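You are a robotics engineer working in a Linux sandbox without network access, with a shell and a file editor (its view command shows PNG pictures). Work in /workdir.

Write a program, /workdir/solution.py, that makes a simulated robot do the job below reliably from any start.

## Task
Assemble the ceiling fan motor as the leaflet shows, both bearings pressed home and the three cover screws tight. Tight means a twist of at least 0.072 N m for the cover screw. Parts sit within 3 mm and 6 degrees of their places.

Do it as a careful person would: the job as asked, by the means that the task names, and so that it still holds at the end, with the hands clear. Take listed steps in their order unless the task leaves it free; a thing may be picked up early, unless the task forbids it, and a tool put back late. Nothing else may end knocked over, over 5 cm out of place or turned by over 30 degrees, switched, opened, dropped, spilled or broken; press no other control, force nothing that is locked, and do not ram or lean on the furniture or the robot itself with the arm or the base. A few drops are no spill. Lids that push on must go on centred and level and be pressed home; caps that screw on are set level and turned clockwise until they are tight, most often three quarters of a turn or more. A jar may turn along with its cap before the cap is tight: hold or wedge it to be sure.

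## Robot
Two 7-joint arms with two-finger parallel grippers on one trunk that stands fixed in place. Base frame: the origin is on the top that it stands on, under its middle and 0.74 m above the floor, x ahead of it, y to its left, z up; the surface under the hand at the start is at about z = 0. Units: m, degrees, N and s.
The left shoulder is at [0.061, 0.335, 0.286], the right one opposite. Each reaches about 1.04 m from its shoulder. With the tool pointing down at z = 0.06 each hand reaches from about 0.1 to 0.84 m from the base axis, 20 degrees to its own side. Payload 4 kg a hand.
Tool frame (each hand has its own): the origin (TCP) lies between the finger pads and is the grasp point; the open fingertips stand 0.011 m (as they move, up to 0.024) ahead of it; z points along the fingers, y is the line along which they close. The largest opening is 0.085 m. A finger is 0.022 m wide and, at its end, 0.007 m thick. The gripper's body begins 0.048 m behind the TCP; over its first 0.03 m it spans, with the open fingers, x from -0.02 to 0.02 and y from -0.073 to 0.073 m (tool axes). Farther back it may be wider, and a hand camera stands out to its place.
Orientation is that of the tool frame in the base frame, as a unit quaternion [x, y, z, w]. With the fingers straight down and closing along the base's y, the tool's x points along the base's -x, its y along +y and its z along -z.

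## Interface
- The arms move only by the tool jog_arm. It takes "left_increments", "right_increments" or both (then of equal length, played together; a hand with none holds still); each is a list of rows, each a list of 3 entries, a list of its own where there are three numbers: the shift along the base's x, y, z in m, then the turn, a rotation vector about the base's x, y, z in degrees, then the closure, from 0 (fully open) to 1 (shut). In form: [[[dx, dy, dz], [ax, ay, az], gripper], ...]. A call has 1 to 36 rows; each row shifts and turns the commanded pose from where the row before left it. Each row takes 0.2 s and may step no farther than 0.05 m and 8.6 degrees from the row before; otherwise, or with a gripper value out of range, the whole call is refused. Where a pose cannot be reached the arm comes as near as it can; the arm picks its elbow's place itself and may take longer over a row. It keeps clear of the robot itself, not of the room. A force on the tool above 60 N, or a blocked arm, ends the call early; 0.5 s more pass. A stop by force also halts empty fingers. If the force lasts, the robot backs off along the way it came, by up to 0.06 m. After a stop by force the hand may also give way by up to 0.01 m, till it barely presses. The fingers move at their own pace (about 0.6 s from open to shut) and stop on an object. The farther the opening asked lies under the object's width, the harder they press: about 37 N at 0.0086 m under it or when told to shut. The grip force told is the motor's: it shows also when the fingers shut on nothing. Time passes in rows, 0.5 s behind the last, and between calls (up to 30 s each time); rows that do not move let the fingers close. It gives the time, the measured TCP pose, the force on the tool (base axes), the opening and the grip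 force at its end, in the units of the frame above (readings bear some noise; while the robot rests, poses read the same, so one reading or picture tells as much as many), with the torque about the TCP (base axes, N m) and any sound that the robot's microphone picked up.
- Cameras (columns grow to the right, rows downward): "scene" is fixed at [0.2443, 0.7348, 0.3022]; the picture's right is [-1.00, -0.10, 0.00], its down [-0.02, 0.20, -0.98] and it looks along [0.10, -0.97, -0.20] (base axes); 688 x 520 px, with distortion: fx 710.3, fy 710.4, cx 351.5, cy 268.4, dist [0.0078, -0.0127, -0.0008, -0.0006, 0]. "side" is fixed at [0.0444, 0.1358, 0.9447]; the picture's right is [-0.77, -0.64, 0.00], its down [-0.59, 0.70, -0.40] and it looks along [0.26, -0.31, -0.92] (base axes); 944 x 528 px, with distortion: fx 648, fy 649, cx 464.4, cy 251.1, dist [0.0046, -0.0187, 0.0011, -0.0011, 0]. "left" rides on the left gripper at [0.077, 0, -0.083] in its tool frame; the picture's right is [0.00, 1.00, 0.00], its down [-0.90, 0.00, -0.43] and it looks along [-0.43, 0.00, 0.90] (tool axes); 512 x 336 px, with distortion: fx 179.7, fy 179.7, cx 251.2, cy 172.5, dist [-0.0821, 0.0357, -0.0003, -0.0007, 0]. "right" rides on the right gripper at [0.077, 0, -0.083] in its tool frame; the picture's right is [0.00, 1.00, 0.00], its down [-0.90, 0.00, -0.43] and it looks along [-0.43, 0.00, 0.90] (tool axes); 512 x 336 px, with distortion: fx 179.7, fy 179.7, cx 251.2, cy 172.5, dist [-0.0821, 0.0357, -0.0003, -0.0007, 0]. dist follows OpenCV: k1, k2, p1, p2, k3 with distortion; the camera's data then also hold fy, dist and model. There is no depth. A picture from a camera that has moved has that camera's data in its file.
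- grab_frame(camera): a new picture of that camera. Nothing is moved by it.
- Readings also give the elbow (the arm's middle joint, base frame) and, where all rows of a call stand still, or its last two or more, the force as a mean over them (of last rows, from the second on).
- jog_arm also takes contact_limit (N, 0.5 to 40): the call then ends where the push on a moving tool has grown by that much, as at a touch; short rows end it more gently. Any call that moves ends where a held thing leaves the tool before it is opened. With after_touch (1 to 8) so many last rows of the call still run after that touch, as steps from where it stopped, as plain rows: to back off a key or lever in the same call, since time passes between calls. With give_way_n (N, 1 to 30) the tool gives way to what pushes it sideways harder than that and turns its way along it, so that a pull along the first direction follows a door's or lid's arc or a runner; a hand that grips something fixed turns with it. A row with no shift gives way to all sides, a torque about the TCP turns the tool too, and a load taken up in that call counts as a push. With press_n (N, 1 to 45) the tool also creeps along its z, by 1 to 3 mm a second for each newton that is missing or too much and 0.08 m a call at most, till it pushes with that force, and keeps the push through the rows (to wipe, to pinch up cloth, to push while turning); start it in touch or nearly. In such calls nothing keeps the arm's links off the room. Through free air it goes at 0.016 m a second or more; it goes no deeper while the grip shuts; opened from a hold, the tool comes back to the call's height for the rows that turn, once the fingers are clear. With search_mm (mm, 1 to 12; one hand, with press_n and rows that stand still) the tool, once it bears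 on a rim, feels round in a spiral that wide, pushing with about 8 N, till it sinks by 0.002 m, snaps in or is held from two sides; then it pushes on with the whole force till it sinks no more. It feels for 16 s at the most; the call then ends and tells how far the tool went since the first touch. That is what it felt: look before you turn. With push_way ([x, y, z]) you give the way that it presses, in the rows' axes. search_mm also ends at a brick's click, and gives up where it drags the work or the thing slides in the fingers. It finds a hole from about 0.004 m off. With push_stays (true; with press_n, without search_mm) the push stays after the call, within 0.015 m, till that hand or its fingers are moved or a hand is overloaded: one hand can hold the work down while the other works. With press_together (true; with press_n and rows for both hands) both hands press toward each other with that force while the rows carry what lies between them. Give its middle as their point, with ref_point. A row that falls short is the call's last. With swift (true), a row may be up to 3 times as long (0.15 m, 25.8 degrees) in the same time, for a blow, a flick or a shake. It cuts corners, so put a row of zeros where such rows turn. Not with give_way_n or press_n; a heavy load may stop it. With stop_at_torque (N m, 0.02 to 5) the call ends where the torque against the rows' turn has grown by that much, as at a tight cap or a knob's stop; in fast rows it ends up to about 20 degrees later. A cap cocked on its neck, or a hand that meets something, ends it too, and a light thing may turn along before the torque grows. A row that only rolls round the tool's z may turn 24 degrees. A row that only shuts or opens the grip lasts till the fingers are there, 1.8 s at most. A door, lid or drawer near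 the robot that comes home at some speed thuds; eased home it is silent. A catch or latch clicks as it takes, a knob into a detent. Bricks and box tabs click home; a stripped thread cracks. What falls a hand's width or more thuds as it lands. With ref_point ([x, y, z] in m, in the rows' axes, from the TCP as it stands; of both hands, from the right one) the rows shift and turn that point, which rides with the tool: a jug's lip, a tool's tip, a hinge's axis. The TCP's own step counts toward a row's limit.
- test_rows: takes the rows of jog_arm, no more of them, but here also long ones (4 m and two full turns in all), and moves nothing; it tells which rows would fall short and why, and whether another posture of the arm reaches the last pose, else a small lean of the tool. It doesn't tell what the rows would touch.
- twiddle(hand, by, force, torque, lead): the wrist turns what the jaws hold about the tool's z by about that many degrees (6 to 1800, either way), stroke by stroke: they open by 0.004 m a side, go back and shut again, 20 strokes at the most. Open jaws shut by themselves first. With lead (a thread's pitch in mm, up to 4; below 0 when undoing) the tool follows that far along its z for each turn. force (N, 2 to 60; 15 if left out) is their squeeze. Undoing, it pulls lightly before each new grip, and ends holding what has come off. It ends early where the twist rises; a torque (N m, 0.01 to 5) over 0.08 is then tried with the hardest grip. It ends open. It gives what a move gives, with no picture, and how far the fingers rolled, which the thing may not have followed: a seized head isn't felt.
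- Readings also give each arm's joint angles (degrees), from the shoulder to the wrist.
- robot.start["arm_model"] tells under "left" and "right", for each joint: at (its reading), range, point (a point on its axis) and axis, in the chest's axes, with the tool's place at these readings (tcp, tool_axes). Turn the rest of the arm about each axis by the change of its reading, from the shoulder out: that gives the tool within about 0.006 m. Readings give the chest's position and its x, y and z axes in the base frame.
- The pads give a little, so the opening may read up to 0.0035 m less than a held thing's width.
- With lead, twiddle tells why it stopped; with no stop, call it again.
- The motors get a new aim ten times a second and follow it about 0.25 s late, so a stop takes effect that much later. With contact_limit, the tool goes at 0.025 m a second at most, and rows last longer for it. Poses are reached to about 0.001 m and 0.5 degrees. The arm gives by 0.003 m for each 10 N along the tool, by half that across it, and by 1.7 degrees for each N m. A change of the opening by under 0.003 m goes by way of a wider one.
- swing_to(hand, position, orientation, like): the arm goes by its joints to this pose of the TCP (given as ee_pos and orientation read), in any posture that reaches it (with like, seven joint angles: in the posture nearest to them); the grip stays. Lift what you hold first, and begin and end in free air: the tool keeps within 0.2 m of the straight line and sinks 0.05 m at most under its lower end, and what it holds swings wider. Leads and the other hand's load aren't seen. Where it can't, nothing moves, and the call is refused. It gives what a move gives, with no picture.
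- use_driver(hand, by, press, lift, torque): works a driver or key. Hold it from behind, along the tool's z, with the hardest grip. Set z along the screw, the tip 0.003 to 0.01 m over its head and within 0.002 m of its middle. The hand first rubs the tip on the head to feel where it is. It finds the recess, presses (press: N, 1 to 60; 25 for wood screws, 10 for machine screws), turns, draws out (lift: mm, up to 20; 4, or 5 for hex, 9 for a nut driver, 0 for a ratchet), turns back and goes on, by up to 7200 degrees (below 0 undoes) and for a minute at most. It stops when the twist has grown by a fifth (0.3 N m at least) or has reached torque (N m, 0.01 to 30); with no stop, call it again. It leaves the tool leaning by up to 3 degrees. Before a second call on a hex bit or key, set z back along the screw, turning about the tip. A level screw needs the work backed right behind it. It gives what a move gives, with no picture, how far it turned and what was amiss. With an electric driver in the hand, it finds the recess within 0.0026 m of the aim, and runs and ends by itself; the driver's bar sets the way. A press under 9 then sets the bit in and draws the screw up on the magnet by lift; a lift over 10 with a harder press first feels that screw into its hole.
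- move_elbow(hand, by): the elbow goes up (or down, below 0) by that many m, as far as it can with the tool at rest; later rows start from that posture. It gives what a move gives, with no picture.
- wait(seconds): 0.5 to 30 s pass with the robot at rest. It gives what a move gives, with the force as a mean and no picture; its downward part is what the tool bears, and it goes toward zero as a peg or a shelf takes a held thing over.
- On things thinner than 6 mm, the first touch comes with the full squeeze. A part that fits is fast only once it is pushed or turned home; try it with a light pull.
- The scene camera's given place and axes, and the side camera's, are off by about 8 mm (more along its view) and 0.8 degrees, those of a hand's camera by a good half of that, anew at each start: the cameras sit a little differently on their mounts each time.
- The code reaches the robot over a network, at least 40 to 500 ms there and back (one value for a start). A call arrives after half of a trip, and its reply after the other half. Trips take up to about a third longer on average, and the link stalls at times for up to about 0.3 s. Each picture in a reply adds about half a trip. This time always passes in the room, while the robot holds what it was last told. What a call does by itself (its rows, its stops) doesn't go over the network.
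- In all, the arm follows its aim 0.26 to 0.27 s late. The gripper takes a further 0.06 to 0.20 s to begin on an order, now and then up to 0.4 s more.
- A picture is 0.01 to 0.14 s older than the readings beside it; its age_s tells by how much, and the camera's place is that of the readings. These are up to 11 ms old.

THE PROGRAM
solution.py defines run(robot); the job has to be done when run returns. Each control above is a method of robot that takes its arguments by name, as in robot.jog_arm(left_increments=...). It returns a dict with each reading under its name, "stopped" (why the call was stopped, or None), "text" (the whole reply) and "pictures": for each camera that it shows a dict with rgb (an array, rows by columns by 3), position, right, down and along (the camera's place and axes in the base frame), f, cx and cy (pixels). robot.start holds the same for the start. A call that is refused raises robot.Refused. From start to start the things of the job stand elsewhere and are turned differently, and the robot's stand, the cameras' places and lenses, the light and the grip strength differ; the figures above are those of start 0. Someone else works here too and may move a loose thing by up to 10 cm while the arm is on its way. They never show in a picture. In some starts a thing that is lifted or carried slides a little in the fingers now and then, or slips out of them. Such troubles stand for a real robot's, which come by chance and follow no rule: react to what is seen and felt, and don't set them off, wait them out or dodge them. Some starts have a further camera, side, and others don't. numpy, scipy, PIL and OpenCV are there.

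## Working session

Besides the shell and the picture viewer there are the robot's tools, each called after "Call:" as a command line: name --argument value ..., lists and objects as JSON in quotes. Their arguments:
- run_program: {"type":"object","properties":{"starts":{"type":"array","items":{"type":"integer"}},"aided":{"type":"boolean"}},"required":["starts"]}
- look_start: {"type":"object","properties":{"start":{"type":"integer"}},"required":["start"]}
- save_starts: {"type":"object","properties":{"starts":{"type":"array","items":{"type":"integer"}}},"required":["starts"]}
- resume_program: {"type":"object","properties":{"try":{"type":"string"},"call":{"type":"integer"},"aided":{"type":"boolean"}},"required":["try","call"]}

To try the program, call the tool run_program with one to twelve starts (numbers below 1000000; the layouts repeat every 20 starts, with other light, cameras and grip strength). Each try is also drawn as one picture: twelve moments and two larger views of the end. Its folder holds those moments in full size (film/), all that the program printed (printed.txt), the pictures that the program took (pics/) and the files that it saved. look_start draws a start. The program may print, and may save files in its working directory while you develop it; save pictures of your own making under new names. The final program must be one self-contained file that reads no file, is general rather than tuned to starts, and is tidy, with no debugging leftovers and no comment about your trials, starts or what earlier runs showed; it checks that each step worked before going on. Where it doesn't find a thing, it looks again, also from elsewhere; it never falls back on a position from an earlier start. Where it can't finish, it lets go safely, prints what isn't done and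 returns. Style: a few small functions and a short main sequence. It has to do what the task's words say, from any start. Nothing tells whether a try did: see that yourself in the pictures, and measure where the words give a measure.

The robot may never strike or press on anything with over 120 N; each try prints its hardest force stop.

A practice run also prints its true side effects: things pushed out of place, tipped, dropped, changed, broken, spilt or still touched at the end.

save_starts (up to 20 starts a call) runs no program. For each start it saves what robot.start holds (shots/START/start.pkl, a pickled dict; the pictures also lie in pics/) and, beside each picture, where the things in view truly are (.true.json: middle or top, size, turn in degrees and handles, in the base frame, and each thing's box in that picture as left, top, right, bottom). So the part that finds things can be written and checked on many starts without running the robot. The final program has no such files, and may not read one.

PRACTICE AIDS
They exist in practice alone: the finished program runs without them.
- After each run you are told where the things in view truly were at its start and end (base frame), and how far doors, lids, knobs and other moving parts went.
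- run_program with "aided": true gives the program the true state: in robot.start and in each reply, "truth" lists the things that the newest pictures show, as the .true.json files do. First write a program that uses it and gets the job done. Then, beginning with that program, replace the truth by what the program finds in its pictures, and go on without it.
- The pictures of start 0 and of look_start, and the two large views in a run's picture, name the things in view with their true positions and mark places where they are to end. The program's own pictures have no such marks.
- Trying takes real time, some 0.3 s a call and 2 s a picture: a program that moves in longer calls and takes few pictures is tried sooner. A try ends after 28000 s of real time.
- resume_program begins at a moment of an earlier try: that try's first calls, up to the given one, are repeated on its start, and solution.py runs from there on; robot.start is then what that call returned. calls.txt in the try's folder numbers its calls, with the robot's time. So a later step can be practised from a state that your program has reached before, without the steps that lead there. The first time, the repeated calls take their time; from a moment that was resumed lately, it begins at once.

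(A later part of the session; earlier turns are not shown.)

```bash
cd /workdir && cat src/motion.py src/vision.py
```

```text
from contextlib import suppress
from dataclasses import dataclass
from functools import partial

import cv2
import numpy as np
from scipy.ndimage import gaussian_filter, gaussian_filter1d, grey_dilation, grey_erosion
from scipy.optimize import least_squares
from scipy.spatial.transform import Rotation as Rot

UP = np.array([0.0, 0.0, 1.0])
FLIP = Rot.from_euler('x', 180, degrees=True)
FULL_OPENING = 0.085
UPPER_ARM, FOREARM, WRIST_BEHIND_TCP = 0.415, 0.314, 0.31
WRIST_REACH = (0.252, 0.715)


class Trouble(Exception):
    """A step did not work."""


def turn(axis, degrees):
    return Rot.from_euler(axis, degrees, degrees=True)


def wrap(angle, period=360):
    return (angle + period / 2) % period - period / 2


def bearing_of(vector):
    return np.degrees(np.arctan2(vector[1], vector[0]))


def toward(degrees):
    return np.array([np.cos(np.radians(degrees)), np.sin(np.radians(degrees)), 0.0])


def at_height(point, z):
    return np.array([point[0], point[1], z])


def facing(heading, lean=0.0):
    """Fingers down, the camera on the side of heading, the fingertips leaning to that side."""
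    return turn('z', heading) * turn('y', -lean) * FLIP


def tipped_to(axis):
    """The shortest turn that takes the vertical to axis."""
    axis = axis / np.linalg.norm(axis)
    return Rot.from_quat([*np.cross(UP, axis), 1 + axis[2]])


def tilt_of(rot):
    return np.degrees(np.arccos(min(1, abs(rot.apply(UP)[2]))))


def distance(a, b):
    return np.hypot(a[0] - b[0], a[1] - b[1])


def heading_of(rot):
    quat = (rot * FLIP).as_quat()
    return wrap(2 * np.degrees(np.arctan2(quat[2], quat[3])))


def straight(start, end, rot):
    return [(pos, rot) for pos in np.linspace(start, end, int(np.linalg.norm(end - start) / 0.045) + 2)[1:]]


def fingertip(opening):
    """How far the fingertips stand ahead of the TCP."""
    return np.interp(opening, [0, 0.013, 0.032, 0.043, 0.06, 0.085], [0.0239, 0.0243, 0.0237, 0.0223, 0.0189, 0.011])


def hand_balls(opening):
    """The hand as balls (x, y, z, radius) in the tool frame."""
    balls = [(0, 0, -0.068, 0.021), (0, 0, -0.11, 0.04), (0.08, 0, -0.09, 0.022), (-0.045, 0, -0.115, 0.028)]
    balls += [(0, 0, z, 0.047) for z in (-0.16, -0.22, -0.29)]
    for side in (-1, 1):
        finger = side * (opening / 2 + 0.004)
        balls += [(edge * x, finger + side * out, fingertip(opening) - back, 0.006) for edge in (-1, 1)
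                  for x, out, back in ((0.005, 0, 0.006), (0.009, 0.004, 0.033), (0.0135, 0.008, 0.043))]
        balls += [(0, finger + side * 0.004, -0.005, 0.012), (0, side * (0.03 + opening / 4), -0.035, 0.017),
                  (0, side * 0.03, -0.068, 0.021), (0, side * 0.052, -0.065, 0.021), (0.06, side * 0.025, -0.16, 0.03)]
    return np.array(balls)


def clearance(pos, rot, balls, posts):
    """The least gap between balls that ride on the tool and upright posts (x, y, radius, top)."""
    middles = pos + rot.apply(balls[:, :3])
    beside = np.linalg.norm(middles[:, None, :2] - posts[:, :2], axis=2) - posts[:, 2]
    above = middles[:, None, 2] - posts[:, 3]
    return (np.hypot(np.maximum(beside, 0), np.maximum(above, 0)) - balls[:, 3:]).min()


class Arm:
    def __init__(self, robot, side):
        self.robot, self.side, self.reading = robot, side, robot.start
        model = robot.start['arm_model'][side]
        self.shoulder = np.add(model['point'][1], robot.start['chest position'])
        self.roll_sign = -np.sign(np.dot(model['axis'][6], model['tool_axes'][2]))
        self.opening = FULL_OPENING
        self.obstacles = {'trunk': [[0, 0, 0.075, 0.12], [0, 0.02, 0.04, 0.5]]}
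        self.load = np.zeros((0, 4))
        self.variation, self.sound = 0, None

    @property
    def pos(self):
        return np.array(self.reading[self.side + '_ee_pos'])

    @property
    def rot(self):
        return Rot.from_quat(self.reading[self.side + '_orientation'])

    @property
    def width(self):
        return self.reading[self.side + '_grip_width']

    def posts(self, without=None):
        return np.vstack([posts for thing, posts in self.obstacles.items() if thing != without])

    def azimuth(self, point):
        return bearing_of(np.subtract(point[:2], self.shoulder[:2]))

    def balls(self, opening=None):
        return np.vstack([hand_balls(self.width if opening is None else opening), self.load])

    def rows(self, poses, step=0.045, swivel=8.0):
        rows, pos, rot = [], self.pos, self.rot
        for next_pos, next_rot in poses:
            shift, spin = next_pos - pos, (next_rot * rot.inv()).as_rotvec(degrees=True)
            count = int(np.ceil(max(np.linalg.norm(shift) / step, np.linalg.norm(spin) / swivel, 1e-9)))
            rows += [[(shift / count).tolist(), (spin / count).tolist(), 1 - self.opening / FULL_OPENING]] * count
            pos, rot = next_pos, next_rot
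        return rows

    def play(self, rows, **options):
        """Runs rows; gives the reason for an early stop, if any."""
        for first in range(0, len(rows), 36):
            self.reading = self.robot.jog_arm(**{self.side + '_increments': rows[first:first + 36]}, **options)
            self.sound = self.reading.get('heard') or self.sound
            if self.reading['stopped']:
                break
        return self.reading['stopped']

    def move(self, pos, rot=None, step=0.045, **options):
        return self.play(self.rows([(pos, self.rot if rot is None else rot)], step), **options)

    def rest(self, count=2, **options):
        return self.play(self.rows([(self.pos, self.rot)]) * count, **options)

    def fingers(self, opening):
        """Opens or shuts the fingers and waits till they stand."""
        self.opening = opening
        self.rest(3)
        for _ in range(4):
            before = self.width
            self.rest(1)
            if abs(self.width - before) < 0.0002:
                break

    def within_reach(self, pos, rot, easy=False):
        """The nearest place at this height that the wrist reaches; with easy, without the upper arm leaning back."""
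        wrist = pos - WRIST_BEHIND_TCP * rot.apply(UP) - self.shoulder
        near, far = np.sqrt(np.maximum(np.square(WRIST_REACH) - wrist[2] ** 2, 0))
        if easy:
            near = max(near, 0.07 + np.sqrt(max(FOREARM ** 2 - (wrist[2] - UPPER_ARM) ** 2, 0)))
        out = np.hypot(*wrist[:2])
        return pos + (np.clip(out, near, far) / out - 1) * at_height(wrist, 0)

    def arc(self, pos, rot, height):
        """Poses that lead up to height, round the shoulder, and down to the goal, the wrist roll within its range."""
        def polar(p, r, roll):
            heading, azimuth = heading_of(r), self.azimuth(p)
            tilt = (turn('z', -heading) * r * FLIP).as_rotvec(degrees=True)
            return np.r_[distance(p, self.shoulder), azimuth, p[2], roll + wrap(heading - azimuth - roll), tilt]

        start = polar(self.pos, self.rot, self.roll_sign * self.reading[self.side + '_joint angles'][6])
        goal = polar(pos, rot, 0)
        keys = [start, start.copy(), goal.copy(), goal]
        keys[1][2], keys[2][2] = max(height, start[2]), max(height, goal[2])
        poses = [(self.pos, self.rot)]
        for a, b in zip(keys, keys[1:]):
            d = b - a
            length = np.linalg.norm([d[0], np.radians(d[1]) * max(a[0], b[0]), d[2]])
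            count = int(np.ceil(max(length / 0.04, np.linalg.norm([d[1] + d[3], *d[4:]]) / 7.5)))
            for q in np.linspace(a, b, count + 1)[1:]:
                r = turn('z', q[1] + q[3]) * Rot.from_rotvec(q[4:], degrees=True) * FLIP
                p = self.within_reach(at_height(self.shoulder, q[2]) + q[0] * toward(q[1]), r, easy=abs(d[1]) > 15)
                poses += straight(poses[-1][0], p, r)
        return poses[1:] + straight(poses[-1][0], pos, rot)

    def route(self, pos, rot):
        """The lowest arc that passes over what stands on the table."""
        balls, posts = self.balls(), self.posts()
        wanted = np.clip(min(clearance(self.pos, self.rot, balls, posts), clearance(pos, rot, balls, posts)) - 0.002, 0.012, 0.023)
        for height in np.arange(0.09, 0.36, 0.03):
            poses = self.arc(pos, rot, height)
            if all(clearance(p, r, balls, posts) >= wanted for p, r in poses if min(distance(p, self.pos), distance(p, pos)) > 0.005):
                break
        return poses

    def can_follow(self, poses):
        rows = self.rows(poses[::-1][::len(poses) // 30 + 1][::-1], step=1, swivel=90)
        return 'every row is in reach' in self.robot.test_rows(**{self.side + '_increments': rows})['text']

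    def travel(self, pos, rot):
        pos = self.within_reach(pos, rot)
        for _ in range(2):
            stopped = self.play(self.rows(self.route(pos, rot), 0.021 if len(self.load) else 0.045))
            if stopped:
                raise Trouble(stopped)
            if np.linalg.norm(self.pos - pos) < 0.012 and (self.rot * rot.inv()).magnitude() < 0.05:
                return
            self.raise_elbow()
        raise Trouble('the arm falls short')

    def raise_elbow(self):
        try:
            self.reading = self.robot.move_elbow(hand=self.side, by=0.2)
        except self.robot.Refused:
            pass

    def choose(self, options, opening=None, rise=0.0, without=None):
        """The best of the options (cost, pos, rot) that can be reached from rise above, with room for the hand."""
        balls, posts, ranked = self.balls(opening), self.posts(without), []
        for cost, pos, rot in options:
            if np.linalg.norm(self.within_reach(pos, rot) - pos) < 1e-4:
                gap = min(clearance(pos + UP * z, rot, balls, posts) for z in {0, rise / 2, rise})
                roll = wrap(heading_of(rot) - self.azimuth(pos))
                cost += abs(roll - self.variation) / 30 + max(0, abs(roll) - 120) / 2
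                cost += 150 * distance(self.within_reach(pos, rot, easy=True), pos)
                ranked.append((cost + 1500 * max(0, 0.012 - gap) + 100 * max(0, 0.04 - gap), pos, rot))
        for _, pos, rot in sorted(ranked, key=lambda option: option[0])[:40]:
            if self.can_follow(self.route(self.within_reach(pos + UP * rise, rot), rot) + [(pos, rot)]):
                return pos, rot
        raise Trouble('no pose of the hand reaches it')


CAMERA_IN_TOOL = np.array([0.077, 0.0, -0.083])
UNDER_CAMERA = CAMERA_IN_TOOL[:2]
CAMERA_AXES = turn('y', -25.5) * turn('z', 90)
LEVEL = Rot.identity()
LIGHTER, REDDER = np.array([1.0, 0, 0]), np.array([0, 1.0, -0.4])


def ramp(value, low, high):
    return np.clip((value - low) / (high - low), 0, 1)


def colour_classes(image):
    """For each kind of surface, how much each pixel looks like it."""
    red, green, blue = np.moveaxis(cv2.GaussianBlur(image, (0, 0), 0.6), -1, 0)
    greenness = (green - np.maximum(red, blue)) / (green + 10)
    warmth, hue = (red - blue) / (red + 10), (green - blue) / np.maximum(red - blue, 1)
    table = ramp(greenness, 0.015, 0.07)
    ruddy = ramp(-greenness, 0.12, 0.28) * ramp(-hue, -0.5, -0.42)
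    grey = (1 - table) * ramp(greenness, -0.26, -0.16)
    return dict(table=table, thing=1 - table, grey=grey, coloured=1 - grey, ruddy=ruddy, other=1 - ruddy,
                greenness=greenness, warmth=warmth, light=np.log(image.mean(-1) + 5), wood=ramp(warmth, 0.25, 0.4) * ramp(hue, 0.42, 0.5),
                yellow=ramp(warmth, 0.62, 0.74) * ramp(hue, 0.48, 0.56))


class View:
    """A picture of the hand camera. mount is the camera's true place and turn relative to its given ones.

    The given place may lie a little ahead on the line of sight; the TCP's read height tells by how much.
    """

    def __init__(self, picture, height, opening, mount):
        self.image = picture['rgb'].astype(np.float32)
        self.classes = colour_classes(self.image)
        self.tones = self.image @ np.float32([[0.33, 1.2, 0], [0.34, -1.2, 0.8], [0.33, 0, -0.8]])
        self.given_pos = np.array(picture['position'])
        self.given_rot = Rot.from_matrix(np.array([picture['right'], picture['down'], picture['along']]).T)
        self.tool_rot = self.given_rot * CAMERA_AXES.inv()
        behind, sight = self.given_pos - self.tool_rot.apply(CAMERA_IN_TOOL), self.given_rot.apply(UP)
        self.tool_pos = behind + sight * (height - behind[2]) / sight[2]
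        self.focal = np.array([picture['f'], picture.get('fy', picture['f'])])
        self.middle = np.array([picture['cx'], picture['cy']])
        self.lens = picture.get('dist', np.zeros(5))
        self.opening, self.mount = opening, mount

    @property
    def eye(self):
        return self.given_pos + self.given_rot.apply(self.mount[:3])

    def project(self, points):
        local = (points - self.eye) @ (self.given_rot * Rot.from_rotvec(self.mount[3:])).as_matrix()
        depth = np.maximum(local[..., 2], 1e-3)
        x, y = local[..., 0] / depth, local[..., 1] / depth
        k1, k2, p1, p2 = self.lens[:4]
        r2 = x * x + y * y
        gain = 1 + r2 * (k1 + k2 * r2)
        return self.middle + self.focal * np.stack([x * gain + 2 * p1 * x * y + p2 * (r2 + 2 * x * x),
                                                    y * gain + 2 * p2 * x * y + p1 * (r2 + 2 * y * y)], -1)

    def shows(self, points, margin=0.002):
        """Which points lie in the picture and not behind the fingers."""
        pixels = self.project(points)
        seen = np.all((pixels > 3) & (pixels < np.array(self.image.shape[1::-1]) - 4), -1)
        eye, local = ((p - self.tool_pos) @ self.tool_rot.as_matrix() for p in (self.eye, points))
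        for face in (0.011, 0.0, -0.011):
            share = (eye[0] - face) / np.maximum(eye[0] - local[..., 0], 1e-6)
            side = abs(eye[1] + share * (local[..., 1] - eye[1])) - self.opening / 2
            back = fingertip(self.opening) + margin - eye[2] - share * (local[..., 2] - eye[2])
            finger = (back > 0) & (side > -margin) & (side < 0.009 + margin + 0.6 * back)
            seen &= ~((share < 1) & (finger | (back > 0.058)))
        return seen

    def passes(self, points, middle, radius):
        """Which points are seen past a ball."""
        sight = points - self.eye
        return np.linalg.norm(np.cross(middle - self.eye, sight), axis=-1) > radius * np.linalg.norm(sight, axis=-1)

    def sample(self, image, pixels):
        pixels = np.clip(pixels, -1e3, 1e4).astype(np.float32)
        return cv2.remap(image, pixels[..., 0], pixels[..., 1], cv2.INTER_CUBIC, borderMode=cv2.BORDER_REPLICATE)


def grid(middle, half, step):
    """Level points round middle, rows along x and columns along y."""
    offsets = np.arange(-round(half / step), round(half / step) + 1) * step
    return middle + np.stack(np.meshgrid(offsets, offsets, [0.0], indexing='ij'), -1)[:, :, 0]


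def band_scores(views, bands, points):
    """At each grid point, how well the rings (inner, outer, height, kind of surface) round it match the pictures."""
    step = points[1, 0, 0] - points[0, 0, 0]
    product = 1.0
    for inner, outer, height, kind in bands:
        radius = np.linalg.norm(grid(np.zeros(3), outer + step, step), axis=-1)
        kernel = np.float32(ramp(radius, inner - step / 2, inner + step / 2) * ramp(-radius, -outer - step / 2, -outer + step / 2))
        match = weight = 0.0
        for view in views:
            raised = points + UP * height
            seen = view.shows(raised, 0.004) * ramp((view.eye[2] - raised[..., 2]) / np.linalg.norm(raised - view.eye, axis=-1), 0.4, 0.8) ** 2
            match, weight = match + seen * view.sample(view.classes[kind], view.project(raised)), weight + seen
        match, weight = (cv2.filter2D(np.float32(m), -1, kernel / kernel.sum(), borderType=cv2.BORDER_CONSTANT) for m in (match, weight))
        share = np.clip(match, 0, None) / np.maximum(weight, 0.25)
        product = product * (0.25 + 0.75 * share if kind == 'table' else share)
    return product


def peaks(scores, points, apart, count):
    """The best places as (score, point), none within apart of a better one."""
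    scores, found = scores.copy(), []
    for _ in range(count):
        best = np.unravel_index(scores.argmax(), scores.shape)
        found.append((scores[best], points[best]))
        scores[np.linalg.norm(points - points[best], axis=-1) < apart] = -np.inf
    return found


def spot_near(view, kind, middle, size):
    """The depth and place of the deepest dip of about that size in a kind of colour, close to middle and on its level."""
    points = grid(middle, 0.02, 0.00025)
    image = view.sample(view.classes[kind], view.project(points))
    dips = gaussian_filter(image, size / 0.00011) - gaussian_filter(image, size / 0.00025)
    return peaks(dips * (np.linalg.norm(points - middle, axis=-1) < 0.011), points, 0, 1)[0]


def changes(before, after, points):
    """At each grid point, how much two views from one pose differ, beyond a slight shift and a change of shade."""
    old, new = (gaussian_filter(np.log(view.sample(view.image, view.project(points)).clip(0) + 20), (1, 1, 0)) for view in (before, after))
    new = new - gaussian_filter(new - old, (15, 15, 0))
    excess = np.maximum(new - grey_dilation(old, (3, 3, 1)), grey_erosion(old, (3, 3, 1)) - new).clip(0)
    return gaussian_filter(np.linalg.norm(excess, axis=-1), 2) * before.shows(points, 0.004) * after.shows(points, 0.004)


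def circle_points(radius, height, count):
    angles = np.linspace(0, 2 * np.pi, count, endpoint=False)
    return np.stack([radius * np.cos(angles), radius * np.sin(angles), np.full(count, height)], -1)


def find_edges(view, pos, rot, circle, reach):
    """Follows a circle of a part; gives its points, the edges found near them, their normals and strengths.

    A circle is (radius, height, change), change being how the colour goes on crossing it outward, or None for any way.
    """
    radius, height, change = circle
    local = circle_points(radius, height, int(np.clip(radius * 2400, 32, 120)))
    world = pos + rot.apply(local)
    pixels = view.project(world)
    along = np.roll(pixels, -1, 0) - np.roll(pixels, 1, 0)
    along /= np.linalg.norm(along, axis=1, keepdims=True) + 1e-9
    across = along[:, ::-1] * [-1, 1]
    offsets = np.arange(-reach - 0.5, reach + 0.51, 0.25)
    lines = pixels[:, None] + across[:, None] * offsets[:, None]
    profile = sum(view.sample(view.tones, lines + along[:, None] * shift) for shift in (-0.7, 0, 0.7)) / 3
    slope = profile[:, 4:] - profile[:, :-4]
    slope = np.linalg.norm(slope, axis=-1) if change is None else slope @ change
    best, each = slope.argmax(1), np.arange(len(slope))
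    keep = (best > 0) & (best < slope.shape[1] - 1) & view.shows(world)
    best = np.clip(best, 1, slope.shape[1] - 2)
    before, peak, after = (slope[each, best + i] for i in (-1, 0, 1))
    where = offsets[best + 2] + 0.125 * (before - after) / np.minimum(before - 2 * peak + after, -1e-6)
    keep &= peak > 3
    return local[keep], (pixels + across * where[:, None])[keep], across[keep], ramp(peak[keep], 0, 16)


def fit_circles(views, circles, pos, rot, play, reaches=(3, 2, 1.5), mount_play=0.0):
    """Moves a part till its circles lie on edges in the views; gives its place, its turn and the share of points that fit.

    play holds the expected error of the first guess along each free way, as rows of shift and turn.
    With mount_play the camera's mount is fitted too.
    """
    play, mount = np.atleast_2d(play), views[0].mount
    first_mount, values = mount.copy(), np.zeros(len(play) + (6 if mount_play else 0))

    def place(values):
        if mount_play:
            mount[:] = first_mount + values[-6:] * mount_play * np.repeat([1, 2], 3)
        change = values[:len(play)] @ play
        return pos + change[:3], Rot.from_rotvec(change[3:]) * rot

    def misses(values):
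        p, r = place(values)
        return np.concatenate([np.sum((view.project(p + r.apply(local)) - edge) * normal, 1) for view, (local, edge, normal, _) in marks])

    for reach in reaches:
        marks = [(view, [np.concatenate(column) for column in zip(*(find_edges(view, *place(values), c, reach) for c in circles))])
                 for view in views]
        strength = np.concatenate([mark[3] for _, mark in marks])
        if len(strength) < 8:
            return pos, rot, 0.0
        scale = reach / 4
        values = least_squares(lambda v: np.r_[np.sqrt(strength) * np.arctan(misses(v) / scale) * scale / 0.5, v], values, max_nfev=12).x
    p, r = place(values)
    possible = sum(view.shows(p + r.apply(circle_points(c[0], c[1], int(np.clip(c[0] * 2400, 32, 120))))).sum()
                   for view in views for c in circles)
    return p, r, np.sum(strength * (abs(misses(values)) < 0.6)) / max(possible, 1)


def slack(shift, rise=0.0, tilt=0.0):
    """Play of a part that stands on something: sideways, up and down, and in its tilt."""
    rows = np.diag([shift, shift, rise, np.radians(tilt), np.radians(tilt), 0])
    return rows[rows.any(1)]
```

```bash
cd /workdir && cat src/parts.py src/cell.py
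```

```text
@dataclass(eq=False)
class Part:
    """A round part: how it looks (bands, circles), how it is held (width to aside) and how it goes in (entry to push).

    Heights on the part are counted from its foot; entry, inside and seat are heights of that foot over the table.
    """
    name: str
    radius: float
    height: float
    bands: list
    circles: list
    width: float = 0.0
    opening: float = 0.0
    pinch: float = 0.0
    aside: float = 0.0
    entry: float = 0.0
    inside: float = 0.0
    seat: float = 0.0
    push: float = 10.0

    @property
    def small(self):
        return self.bands is SMALL_BANDS


SMALL_BANDS = [(0.008, 0.015, 0.009, 'thing'), (0.024, 0.036, 0.003, 'table'), (0.024, 0.03, 0.003, 'table')]
LOWER = Part('lower cover', 0.1, 0.036,
             [(0, 0.044, 0.005, 'grey'), (0.066, 0.081, 0.036, 'grey'), (0.085, 0.094, 0.022, 'wood'), (0.112, 0.13, 0, 'table')],
             [(0.0831, 0.0356, None), (0.0463, 0.005, None), (0.0657, 0.0342, None), (0.0569, 0.027, None)])
BLACK = Part('small black bearing', 0.016, 0.01, SMALL_BANDS,
             [(0.0135, 0.01, LIGHTER), (0.0085, 0.01, -LIGHTER), (0.0161, 0.0097, -2 * REDDER), (0.0059, 0.0097, 2 * REDDER)],
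             width=0.032, opening=0.052, pinch=0.0045, entry=0.014, inside=0.012, seat=0.008)
RING = Part('rotor ring', 0.064, 0.018, [(0.053, 0.062, 0.017, 'grey'), (0, 0.038, 0, 'table'), (0.074, 0.09, 0, 'table')],
            [(0.0639, 0.0168, -2 * REDDER - 0.3 * LIGHTER), (0.0513, 0.0166, 2 * REDDER + 0.3 * LIGHTER)],
            width=0.0137, opening=0.032, pinch=0.0015, aside=0.0575, entry=0.036, inside=0.0357, seat=0.027)
STATOR = Part('stator', 0.05, 0.115,
              [(0.022, 0.042, 0.038, 'ruddy'), (0, 0.044, 0.038, 'thing'), (0, 0.014, 0.04, 'other'), (0.055, 0.07, 0.036, 'other'),
               (0.058, 0.072, 0.03, 'table')],
              [(0.046, 0.0385, -REDDER), (0.023, 0.0379, REDDER), (0.0501, 0.0337, None), (0.0073, 0.1146, None)],
              width=0.015, opening=0.045, pinch=0.08, entry=0.03, inside=0.013, seat=0.009)
RED = Part('large red bearing', 0.0175, 0.011, SMALL_BANDS, [(0.015, 0.011, -REDDER), (0.0099, 0.011, REDDER)],
           width=0.035, opening=0.055, pinch=0.002, entry=0.124, inside=0.118, seat=0.054)
UPPER = Part('upper cover', 0.084, 0.042, [(0.024, 0.064, 0.018, 'ruddy'), (0.066, 0.082, 0.005, 'thing'), (0.092, 0.108, 0, 'table')],
             [(0.0846, 0.0038, -REDDER), (0.0421, 0.0223, LIGHTER), (0.0466, 0.0215, -LIGHTER), (0.0083, 0.0416, LIGHTER)],
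             width=0.043, opening=0.066, pinch=0.028, entry=0.096, inside=0.042, seat=0.036)
SEAL = Part('dust seal', 0.016, 0.01, SMALL_BANDS, [(0.0155, 0.0097, None), (0.0078, 0.0097, None), (0.0156, 0.0003, None)],
            width=0.032, opening=0.052, pinch=0.002, entry=0.124, inside=0.118, seat=0.078, push=7)
SCREW = Part('screw', 0.0045, 0.016, [], [(0.0042, 0.014, np.array([0, 1.0, 1.0]))],
             width=0.009, opening=0.022, entry=0.0405, inside=0.0385, seat=0.035, push=3.5)
DRIVER = Part('screwdriver', 0.014, 0.157, [(0, 0.009, z, 'yellow') for z in (0.095, 0.125, 0.152)], [],
              width=0.026, opening=0.05, pinch=0.107, entry=0.041, inside=0.037, seat=0.004)
HEAD, HOLE_CIRCLE, SHAFT_TOP, WORK_RADIUS = 0.014, 0.0745, 0.124, 0.46
BLOCK_AWAY, BLOCK_TOP, SLOTS, SLOT_DEPTH, HOLDER_ASIDE = 0.145, 0.041, (0.045, 0.015, -0.015), 0.008, -0.048


def sightings(views, part, middle, half, step, count=4):
    """The likeliest places of a part within half of middle, on the level of middle."""
    points = grid(middle, half + max(band[1] for band in part.bands), step)
    scores = band_scores(views, part.bands, points) * (np.linalg.norm(points - middle, axis=-1) < half)
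    return [pos for score, pos in peaks(scores, points, 1.8 * part.radius, count) if score > (0.3 if part.radius < 0.02 and part is not DRIVER else 0.1)]


def small_kind(view, pos):
    """Tells the two bearings and the seal apart by their faces."""
    def mean(image, radius, height):
        return view.sample(image, view.project(pos + circle_points(radius, height, 40))[None]).mean()

    if mean(view.classes['ruddy'], 0.0125, 0.011) > 0.35:
        return RED
    light = view.tones[..., 0].copy()
    round_it = mean(light, 0.026, 0) * mean(light, 0.0143, 0.01) * mean(light, 0.0068, 0.01)
    return BLACK if mean(light, 0.011, 0.01) ** 3 < 0.85 * round_it else SEAL


def stator_pose(views, pos):
    """The stator may lean on its stub: its coils give a first guess, the end of its shaft a better one."""
    height = 0.039
    circles = [(radius, z - height, change) for radius, z, change in STATOR.circles]
    coils, rot, _ = fit_circles(views, circles[:2], pos + UP * height, LEVEL, slack(0.004, 0.006, 12), (6, 5, 4))
    coils, rot, _ = fit_circles(views, circles[:3], coils, rot, slack(0.002, 0.002, 5), (3, 2, 2))
    length = STATOR.height - height
    ends = grid(coils + length * rot.apply(UP), 0.021, 0.001)
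    ends[..., 2] = coils[2] + np.sqrt(np.maximum(length ** 2 - np.sum((ends - coils)[..., :2] ** 2, -1), 0))
    scores = band_scores(views, [(0, 0.006, 0, 'grey'), (0.009, 0.012, 0, 'coloured')], ends)[13:-13, 13:-13]
    score, end = peaks(scores, ends[13:-13, 13:-13], 0.006, 1)[0]
    coils, rot, quality = fit_circles(views, circles, coils, tipped_to(end - coils) if score > 0.3 else rot, slack(0.002, 0.002, 2))
    return coils - height * rot.apply(UP), rot, quality


def measure(views, part, guess, half):
    """The place and turn of a part that lies on the table within half of guess, or None."""
    for pos in sightings(views, part, at_height(guess, 0), half, 0.001 if part.small else 0.002):
        if part is STATOR:
            pos, rot, quality = stator_pose(views, pos)
        elif part.small and small_kind(views[0], pos) is not part:
            continue
        else:
            pos, rot, quality = fit_circles(views, part.circles, pos, LEVEL, slack(0.003), (6, 4, 3, 2, 1.5)[part.small:])
        if quality > 0.28:
            return pos, rot


def hole_angle(views, pos, rot, height, tone):
    """The bearing of one of a cover's three screw holes, which show as dips of tone along their circle."""
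    points = np.stack([pos + rot.apply(circle_points(HOLE_CIRCLE + d, height, 3600)) for d in (-0.001, 0, 0.001)])
    dips = counts = 0
    for view in views:
        level = np.log(np.maximum(view.sample(view.tones, view.project(points)) @ tone, 0).mean(0) + 10)
        seen = gaussian_filter1d(1.0 * view.shows(points[1]), 40, mode='wrap') > 0.98
        dips = dips + seen * (gaussian_filter1d(level, 40, mode='wrap') - gaussian_filter1d(level, 13, mode='wrap'))
        counts = counts + seen
    dips = dips / np.maximum(counts, 1)
    best = np.sqrt(np.maximum(dips, 0)).reshape(3, -1).sum(0).argmax()
    near = (best + np.arange(-20, 21) + 1200 * np.arange(3)[:, None]) % 3600
    clear = (counts[near].min(1) > 0) & (dips[near].max(1) > 0.05)
    if not clear.any():
        raise Trouble('the screw holes do not show')
    return (best - 20 + dips[near].argmax(1)[clear].mean()) / 10


def head_near(view, over_hole, within):
    """The head of a screw that stands in the cover, a pale disc in a darker and ruddier rim, or None."""
    points = grid(over_hole, 0.013, 0.00025)
    pale = gaussian_filter(view.sample(view.classes['light'] - 1.5 * view.classes['warmth'], view.project(points)), 2)
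    disc, rim = (np.array([np.roll(pale, np.int32(np.round(offset[:2] / 0.00025)), (0, 1)) for offset in circle_points(radius, 0, 16)])
                 for radius in (0.003, 0.0057))
    scores = (disc - rim).mean(0) - 0.5 * (disc - rim).std(0)
    score, head = peaks(scores * (np.linalg.norm(points - over_hole, axis=-1) < 0.0065), points, 0, 1)[0]
    return head if score > 0.2 and distance(head, over_hole) < within else None


def fit_tip(view, reach):
    """The screwdriver's tip in the tool frame, where its dark end stands out against the wood of the block."""
    points = grid(UP * reach, 0.018, 0.0005)
    pixels = view.project(view.tool_pos + points @ view.tool_rot.as_matrix().T)
    light = gaussian_filter(view.sample(view.classes['light'], pixels), (1.5, 2.5))
    edge = np.roll(light, -2, 0) - np.roll(light, 2, 0)
    edge -= np.maximum(np.roll(edge, 12, 1), np.roll(edge, -12, 1))
    strength, end = peaks(edge[12:-12, 30:-30], points[12:-12, 30:-30], 0, 1)[0]
    if strength < 0.04:
        raise Trouble('the tip of the screwdriver does not show')
    return end - [0.001, 0.0006, 0]


def fit_lying(view, spot):
    """The ground under the head of a screw near spot, seen from above, and the way it points, or None if it stands."""
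    points, pattern = grid(spot + UP * 0.004, 0.06, 0.0004), grid(np.zeros(3), 0.018, 0.0004)
    image = view.sample(np.dstack([5 * view.classes['greenness'], view.classes['light']]), view.project(points))
    image, fits = np.linalg.norm(image - gaussian_filter(image, (25, 25, 0)), axis=-1), []
    for heading in [None, *range(0, 360, 4)]:
        along, across = pattern @ toward(heading or 0), abs(pattern @ toward((heading or 0) + 90))
        shape = np.hypot(along, across) < 0.0047
        if heading is not None:
            shape = shape & (abs(along) < 0.003) | (abs(along - 0.007) < 0.007) & (across < 0.0025)
        scores = cv2.matchTemplate(image, gaussian_filter(np.float32(shape), 2), cv2.TM_CCOEFF_NORMED)
        fits.append((*peaks(scores, points[45:-45, 45:-45], 0, 1)[0], heading))
    score, head, heading = max(fits, key=lambda fit: fit[0])
    if score < 0.75:
        raise Trouble('the stray screw is not to be seen')
    return at_height(head, 0), heading


LEANS = (0, 8, -8, 15, -15, 22, -22, 30, -30, 38, -38)


class Cell(Arm):
    """The working arm with its camera, and what it knows of the table."""

    def __init__(self, robot):
        super().__init__(robot, 'right')
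        self.idle_arm = Arm(robot, 'left')
        self.mount, self.bias, self.looks = np.zeros(6), np.zeros(3), 0
        self.guesses = {}
        self.centre = self.kit = self.holes = self.holder = self.part = self.held = self.before = None

    @property
    def foot(self):
        """The foot of the part in the hand, or the TCP of the empty hand, as the camera would place it."""
        return self.pos + self.bias + (self.rot.apply(self.held[0]) if self.held else 0)

    def look(self):
        self.reading = self.robot.wait(seconds=0.5)
        view = View(self.robot.grab_frame(camera=self.side)['pictures'][self.side], self.pos[2], self.width, self.mount)
        self.looks += 1
        self.bias = self.bias + (view.tool_pos - self.pos - self.bias) / min(self.looks, 8)
        return view

    def look_at(self, point, away, swivel=0, lean=0, aside=(0.012, 0)):
        """A view with point that far ahead of the TCP, from the clear pose nearest to the one asked for."""
        options = []
        for more_swivel in (0, 20, -20, 45, -45, 90, -90):
            for more_lean in (0, 12, -12, 25, -25, 38, -38):
                rot = facing(self.azimuth(point) + self.variation + swivel + more_swivel, np.clip(lean + more_lean, -38, 38))
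                options += [(abs(more_swivel) / 10 + abs(more_lean) / 5 + 60 * farther, point - rot.apply([*aside, away + farther]), rot)
                            for farther in (0, 0.04, 0.08)]
        self.travel(*self.choose(options))
        return self.look()

    def overview(self, azimuth, reach, lean):
        azimuth += self.variation / 3
        self.travel(at_height(self.shoulder, 0.34) + reach * toward(azimuth), facing(azimuth, lean))
        return self.look()

    def remember(self, part, pos):
        self.guesses[part] = pos
        self.obstacles[part] = [[*pos[:2], part.radius, part.height]]

    def motor_is(self, *outline):
        """Notes the motor's outline as pairs of radius and top."""
        self.obstacles['motor'] = [[*self.centre[:2], radius, top] for radius, top in outline]

    def in_kit(self, along, across, z=0.0):
        """A point given from the motor's axis, along the way to the screw block and to the left of that."""
        return at_height(self.centre, z) + along * toward(self.kit) + across * toward(self.kit + 90)

    def sink(self, by, limit=4, step=0.0015):
        return self.move(self.pos - UP * by, step=step, contact_limit=limit)

    def rise(self, by):
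        return self.move(self.pos + UP * by, step=0.004 if self.held else 0.01)

    def aim(self, point):
        """Brings the foot to point; tells whether it met something on the way."""
        for _ in range(5):
            miss = point - self.foot
            if np.linalg.norm(miss * [1, 1, 0.5]) < 0.0003:
                break
            if self.move(self.pos + 0.85 * miss, step=0.003, contact_limit=5):
                return True
        return False

    def hold(self, part, pos, rot):
        """Notes where a part is, in the tool frame."""
        self.part, self.held = part, (self.rot.inv().apply(pos - self.pos - self.bias), self.rot.inv() * rot)
        rim = self.held[0] + self.held[1].apply(circle_points(max(part.radius - 0.012, 0), 0.012, 12))
        self.load = np.c_[rim, np.full(len(rim), 0.013)]
        self.obstacles.pop(part, None)

    def holds(self, part):
        return self.held is not None and abs(self.width - part.width) < 0.004

    def release(self, opening):
        self.fingers(opening)
        self.held, self.load = None, np.zeros((0, 4))


def park(arm, azimuth):
    arm.play(arm.rows(arm.arc(at_height(arm.shoulder, 0.42) + 0.3 * toward(azimuth), facing(azimuth), 0.42)))


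def unfold(cell):
    """Brings the working arm into a posture with its elbow up."""
    cell.move(at_height(cell.pos, 0.38))
    try:
        cell.reading = cell.robot.swing_to(hand=cell.side, position=(at_height(cell.shoulder, 0.36) + 0.4 * toward(0)).tolist(),
                                           orientation=facing(0).as_quat().tolist(), like=[0, 10, 0, 90, 0, 80, 0])
    except cell.robot.Refused:
        cell.raise_elbow()


def map_table(cell, views):
    """Notes where the kit and the big parts stand, and keeps the hand off them and off the leaflet."""
    for part in (DRIVER, UPPER, RING, STATOR):
        for pos in sightings(views, part, cell.centre, 0.2 if part is DRIVER else WORK_RADIUS, 0.003, 1):
            cell.remember(part, pos)
    if DRIVER not in cell.guesses:
        raise Trouble('the screwdriver is not to be seen')
    cell.kit = bearing_of(cell.guesses[DRIVER] - cell.centre) - bearing_of([BLOCK_AWAY, HOLDER_ASIDE])
    cell.obstacles['block'] = [[*cell.in_kit(BLOCK_AWAY, across)[:2], 0.02, 0.049] for across in np.arange(-0.05, 0.07, 0.02)]
    cell.obstacles['leaflet'] = [[*cell.in_kit(along, across)[:2], 0.04, top] for across in np.arange(-0.18, 0.19, 0.06)
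                                 for along, top in ((0.23, 0.07), (0.28, 0.15), (0.34, 0.27))]
    cell.motor_is((LOWER.radius, LOWER.height))


def calibrate(cell):
    """Finds how the camera really sits on the hand, from views of the lower cover."""
    views = [cell.look_at(cell.centre + UP * 0.02, *way) for way in (
        (0.14, -120, 0, (0.012, 0.07)), (0.13, -65, 22, (0.012, -0.06)), (0.14, 0, -15, (0.05, 0)),
        (0.19, 0, 20, (-0.02, 0.07)), (0.12, 65, 20, (0.012, 0.06)), (0.13, 120, -10, (0.012, -0.07)))]
    tries = []
    for shift in np.vstack([np.zeros(3), 0.008 * np.eye(3), -0.008 * np.eye(3)]):
        cell.mount[:] = np.r_[shift, 0, 0, 0]
        pos = (sightings(views, LOWER, cell.centre, 0.05, 0.002, 1) or [cell.centre])[0]
        pos, _, _ = fit_circles(views, LOWER.circles[:2], pos, LEVEL, slack(0.01), (10, 7, 5), mount_play=0.005)
        pos, _, quality = fit_circles(views, LOWER.circles, pos, LEVEL, slack(0.01), (5, 4, 3, 2, 1.5), mount_play=0.005)
        tries.append((quality, pos, cell.mount.copy()))
        if quality > 0.75:
            break
    quality, cell.centre, cell.mount[:] = max(tries, key=lambda entry: entry[0])
    if quality < 0.5:
        raise Trouble('the lower cover does not show clearly')


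def survey(cell):
    park(cell.idle_arm, -20)
    unfold(cell)
    views = [cell.overview(*way) for way in ((5, 0.37, -3), (-35, 0.37, -5), (-10, 0.56, 12), (40, 0.37, -3))]
    found = sightings(views, LOWER, at_height(cell.shoulder, 0) + 0.35 * toward(15), 0.4, 0.003, 1)
    if not found:
        raise Trouble('the lower cover is not to be seen')
    cell.centre = found[0]
    map_table(cell, views)
    if (at_height(cell.idle_arm.shoulder, 0) + 0.3 * toward(70) - cell.centre) @ toward(cell.kit) < 0.1:
        park(cell.idle_arm, 70)
    views.append(cell.overview(68, 0.46, 0))
    map_table(cell, views)
    calibrate(cell)
    map_table(cell, views)
    for guess in sightings(views, BLACK, cell.centre, WORK_RADIUS, 0.002, 5):
        if not {BLACK, RED, SEAL} <= set(cell.guesses):
            note_small_part(cell, guess)


def note_small_part(cell, guess):
    try:
        view = cell.look_at(at_height(guess, 0.01), 0.11)
    except Trouble:
        return
    for part in {BLACK, RED, SEAL} - set(cell.guesses):
        found = measure([view], part, guess, 0.02)
        if found:
            cell.remember(part, found[0])


def places_to_try(cell, part):
    """Where the part was last seen, then whatever looks like it in views from all round the motor."""
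    if part in cell.guesses:
        yield cell.guesses[part]
    for radius, away in ((0.22, 0.25), (0.34, 0.18)):
        for angle in range(70, 291, 44):
            try:
                view = cell.look_at(cell.centre + radius * toward(cell.kit + angle), away)
            except Trouble:
                continue
            yield from sightings([view], part, cell.centre, WORK_RADIUS, 0.002, 3)


def inspect(cell, part, guess):
    if part is STATOR:
        views = [cell.look_at(at_height(guess, 0.06), 0.125, swivel, lean, (0.02, 0)) for swivel, lean in ((-80, -5), (80, -5), (0, 15))]
    else:
        views = [cell.look_at(at_height(guess, 0.01), 0.11 if part.small else 0.15)]
    return measure(views, part, guess, 0.03) or measure(views, part, guess, 0.12)


def find(cell, part):
    for guess in places_to_try(cell, part):
        try:
            found = inspect(cell, part, guess)
        except Trouble:
            continue
        if found:
            cell.remember(part, found[0] + found[1].apply(UP) * part.height / 2)
            return found
    raise Trouble(f'the {part.name} is not to be seen')
```

```bash
cd /workdir && cat src/job.py src/main.py
```

```text
HOVER = 0.035
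ANY_TURN = range(0, 360, 15)
PECKS = np.vstack([np.zeros(3), circle_points(0.0013, 0, 7)[np.arange(7) * 3 % 7], circle_points(0.0026, 0, 12)])


def grasps(part, pos, rot):
    """Poses of the hand (cost, pos, rot) that hold a part; a leaning finger touches it near its lower corner."""
    for heading in ANY_TURN:
        for lean in LEANS:
            hand = rot * facing(heading, lean)
            along = 0 if part.aside else -0.007 * np.clip(lean / 20, -1, 1)
            height = part.pinch + (0.011 - abs(along)) * abs(np.sin(np.radians(lean)))
            cost = abs(lean) / 12 + tilt_of(hand) / 2.5 + 10 * abs(hand.apply([0, 1, 0])[2])
            for aside in {part.aside, -part.aside}:
                yield cost, pos + rot.apply(UP * height) - hand.apply([along, aside, fingertip(part.width)]), hand


def close_on(cell, part, goal, hand, axis=UP):
    """Comes down along axis to goal and grips."""
    if not cell.move(goal - cell.bias + 0.008 * axis, hand, step=0.005, contact_limit=5) and not cell.aim(goal + 0.008 * axis):
        cell.aim(goal)
    if np.linalg.norm(cell.foot - goal) > 0.0025:
        raise Trouble(f'the fingers met something beside the {part.name}')
    cell.fingers(0)
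    if abs(cell.width - part.width) > 0.004:
        raise Trouble(f'the fingers missed the {part.name}')


def look_in_hand(cell, part):
    """Sees how the part really sits between the fingers, where it can swing about the line of their grip."""
    view = cell.look()
    x, y, z = cell.rot.as_matrix().T
    pivot, rot = cell.pos + z * 0.021, cell.rot * cell.held[1]
    hanging = (tipped_to(UP - y * y[2]) * tipped_to(rot.apply(UP)).inv()).as_rotvec()
    fits = []
    for share in (0, 0.7, 1) if part is STATOR else (0,):
        swing = Rot.from_rotvec(share * hanging)
        lever = swing.apply(cell.foot - pivot)
        play = [np.r_[way * size, 0, 0, 0] for way, size in ((x, 0.0015), (y, 0.0004), (z, 0.0007))]
        play += [np.r_[np.cross(way, lever), way] * np.radians(size) for way, size in ((y, 0.7 if part.small else 2), (x, 0.5))]
        fits.append(fit_circles([view], part.circles, pivot + lever, swing * rot, play, (6, 4, 3, 2, 1.5)[part.small:]))
    pos, rot, quality = max(fits, key=lambda fit: fit[2])
    if quality < (0.15 if part.small else 0.2) or not cell.holds(part):
        raise Trouble(f'the {part.name} has slid in the fingers')
    cell.hold(part, pos, rot)


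def pick(cell, part, pos, rot, stands_on=None):
    above = max(part.height, part.entry - part.seat if stands_on else 0) - part.pinch + (0.02 if part is STATOR else 0.04)
    goal, hand = cell.choose(grasps(part, pos, rot), part.opening, above, without=stands_on or part)
    cell.opening = part.opening
    cell.travel(goal + above * UP, hand)
    view = cell.look()
    seen, _, quality = fit_circles([view], part.circles, pos, rot, slack(0.0015))
    if quality < 0.2:
        raise Trouble(f'the {part.name} has moved')
    if part is UPPER:
        rot = turn('z', hole_angle([view], seen, LEVEL, 0.0045, REDDER))
    close_on(cell, part, goal + seen - pos, hand)
    cell.hold(part, seen, rot)
    if cell.rise(0.03):
        raise Trouble(f'the {part.name} did not come up')
    look_in_hand(cell, part)


def upright_poses(held, target, turns=ANY_TURN):
    """Poses of the hand (cost, pos, rot) in which a part held like this stands upright on target."""
    hands = [turn('z', angle) * held[1].inv() for angle in turns]
    return [(0, target - hand.apply(held[0]), hand) for hand in hands]


def carry(cell, part, target, turns=ANY_TURN, over='motor'):
    """Brings the held part upright over target; gives the turn about the vertical that it has there."""
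    above = max(part.entry, 0.045) + HOVER - target[2]
    goal, hand = cell.choose(upright_poses(cell.held, target, turns), None, above, over)
    cell.travel(goal + UP * above, hand)
    return hand * cell.held[1]


def insert(cell, part, target, upright):
    """Lowers the held part into its seat and lets go; where it catches, it is pushed a little, then tried just beside."""
    cell.move(cell.pos, upright * cell.held[1].inv())
    height = part.entry + 0.005
    for offset in PECKS[:14 if part in (SCREW, DRIVER) else 8]:
        cell.aim(at_height(target, height) + offset)
        for force in sorted({3.5, part.push}):
            cell.sink(cell.foot[2] - part.seat + 0.002, force)
            if cell.foot[2] < part.inside or not cell.holds(part):
                return cell.release(part.width + (0.009 if part is SCREW else 0.012))
        cell.rise(0.003)
        height = cell.foot[2]
    raise Trouble(f'the {part.name} does not go in')


def place(cell, part, target, turns=ANY_TURN):
    """Fetches a part and sets it in. If it slips out right over its seat, pressing will show whether it fell in."""
    pick(cell, part, *find(cell, part))
    cell.sound = None
    try:
        upright = carry(cell, part, at_height(target, part.seat), turns)
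        look_in_hand(cell, part)
        if part is not STATOR and tilt_of(cell.rot * cell.held[1]) > 7:
            raise Trouble(f'the {part.name} has turned in the fingers')
        insert(cell, part, target, upright)
    except Trouble:
        if cell.width > part.width / 2 or distance(cell.foot, target) > 0.01:
            raise
        cell.release(part.opening)
    cell.rise(max(part.entry + 0.035 - cell.pos[2], 0.04))


def set_down(cell, part):
    """Puts a part that is still in the hand back where it was taken."""
    cell.rise(max(part.entry + HOVER - cell.foot[2], 0.01))
    with suppress(Trouble):
        carry(cell, part, at_height(cell.guesses[part], 0), over='block' if part is SCREW else None)
    if cell.width > part.width / 2:
        cell.sink(cell.foot[2] + 0.01, step=0.003)
    cell.remember(part, cell.foot)


def press(cell, top, opening, force, above):
    """Presses on a level top with the fingertips; gives how much higher it is than it should be."""
    goal = top + UP * fingertip(opening)
    goal, hand = cell.choose([(0, goal, facing(heading)) for heading in ANY_TURN], opening, above, 'motor')
    cell.opening = opening
    cell.travel(goal + UP * above, hand)
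    cell.aim(goal + UP * above)
    if not cell.sink(above - 0.006, step=0.005):
        cell.sink(0.011, 3, 0.001)
    cell.rest(6, press_n=force)
    excess = cell.pos[2] - goal[2]
    cell.rise(above)
    return excess


def press_home(cell, part, centre, opening, above, forces=(10, 20, 20)):
    """Presses till the part stands at its height; a bearing also snaps as it takes."""
    for force in forces:
        home = abs(press(cell, at_height(centre, part.seat + part.height), opening, force, above)) < 0.0016
        if home and (part not in (BLACK, RED) or cell.sound == 'snap'):
            return
    if not home:
        raise Trouble(f'the {part.name} does not go home')


def view_motor(cell, circles, height=0.0, top=0.03):
    """Measures anew where the motor stands, for it has some play in its nest."""
    views = [cell.look_at(at_height(cell.centre, top), 0.11, swivel, 8) for swivel in (-75, 75)]
    pos, _, quality = fit_circles(views, circles, at_height(cell.centre, height), LEVEL, slack(0.002), (4, 3, 2, 1.5))
    if quality < 0.3:
        raise Trouble('the motor does not look as it should')
    cell.centre = at_height(pos, 0)
    return views


def view_cover(cell):
    """Measures the closed motor anew; gives how far the upper cover's holes are turned from their noted bearing."""
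    views = view_motor(cell, UPPER.circles, UPPER.seat, 0.075)
    return wrap(hole_angle(views, at_height(cell.centre, UPPER.seat), LEVEL, 0.0045, REDDER) - cell.holes, 120)


def view_shaft(cell):
    """Gives the end of the shaft, and notes the bearing of a screw hole in the lower cover."""
    views = view_motor(cell, LOWER.circles[:1], top=0.075)
    cell.holes = hole_angle(views, cell.centre, LEVEL, LOWER.height, LIGHTER)
    pos, rot, quality = fit_circles(views, STATOR.circles, at_height(cell.centre, STATOR.seat), LEVEL, slack(0.0005, 0, 0.5))
    if quality < 0.15:
        raise Trouble('the stator does not stand upright')
    return pos + rot.apply(UP) * STATOR.height


def fit_black_bearing(cell):
    place(cell, BLACK, cell.centre)
    press_home(cell, BLACK, cell.centre, 0.016, 0.03, (25, 40))


def fit_ring(cell):
    view_motor(cell, LOWER.circles)
    place(cell, RING, cell.centre)
    cell.motor_is((LOWER.radius, RING.seat + RING.height))
    for angle in (0, 120, 240):
        press_home(cell, RING, cell.centre + RING.aside * toward(cell.kit + 180 + angle), 0.0, 0.015)


def fit_stator(cell):
    view_motor(cell, LOWER.circles[:2])
    place(cell, STATOR, cell.centre)
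    cell.motor_is((LOWER.radius, RING.seat + RING.height), (0.01, SHAFT_TOP))
    press_home(cell, STATOR, cell.centre, 0.0, 0.015)


def fit_red_bearing(cell):
    shaft = view_shaft(cell)
    place(cell, RED, shaft)
    press_home(cell, RED, shaft, 0.021, 0.075, (10, 25, 10))


def fit_upper_cover(cell):
    """Where its holes miss those of the lower cover, it is taken off again."""
    place(cell, UPPER, view_shaft(cell), cell.holes + np.array([0, 120, 240]))
    cell.motor_is((LOWER.radius, 0.045), (0.067, 0.058), (0.022, 0.078), (0.01, SHAFT_TOP))
    try:
        press_home(cell, UPPER, cell.centre, 0.023, 0.06)
        twist = view_cover(cell)
        if abs(twist) > 1.2:
            raise Trouble('the holes of the two covers do not line up')
    except Trouble:
        pick(cell, UPPER, at_height(cell.centre, UPPER.seat), LEVEL, stands_on='motor')
        raise
    cell.holes = cell.kit + 180 + wrap(cell.holes + twist / 2 - cell.kit - 180, 120)


def fit_seal(cell):
    view_motor(cell, UPPER.circles, UPPER.seat, 0.075)
    place(cell, SEAL, cell.centre)
    press_home(cell, SEAL, cell.centre, 0.021, 0.05)


def free_hand(cell):
    """After trouble: puts back what is still in the hand, lets go and rises."""
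    if cell.held and cell.width > cell.part.width / 2:
        for _ in range(3 if cell.part is DRIVER else 0):
            cell.rise(0.03)
            with suppress(Trouble):
                return put_driver_back(cell)
        set_down(cell, cell.part)
    cell.release(cell.opening or min(cell.width + 0.02, FULL_OPENING))
    cell.rise(0.05)
    unfold(cell)


def work(cell, step):
    """Does a step; after trouble it starts anew, looking and gripping from other sides. Tells whether it was done."""
    for variation in (0, 30, -30, 50, 0, 15, -15, -50):
        cell.variation = variation
        try:
            step(cell)
            return True
        except (Trouble, cell.robot.Refused) as trouble:
            print('Trouble:', trouble)
            free_hand(cell)
    return False


STEPS = [('find the parts', survey),
         ('press the black bearing home', fit_black_bearing),
         ('fit the rotor ring', fit_ring),
         ('fit the stator', fit_stator),
         ('press the red bearing home', fit_red_bearing),
         ('fit the upper cover', fit_upper_cover),
         ('find the screws', find_block),
         *[(f'set screw {n + 1}', partial(set_screw, number=n)) for n in range(3)],
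         *[(f'tighten screw {n + 1}', partial(tighten, number=n)) for n in range(3)],
         ('put the screwdriver back', return_driver),
         ('fit the dust seal', fit_seal)]


def run(robot):
    cell = Cell(robot)
    for index, (_, step) in enumerate(STEPS):
        if not work(cell, step):
            print('Not done:', '; '.join(name for name, _ in STEPS[index:]))
            break
    else:
        print('The motor is assembled.')
    cell.move(at_height(cell.pos, max(cell.pos[2], 0.3)))
```

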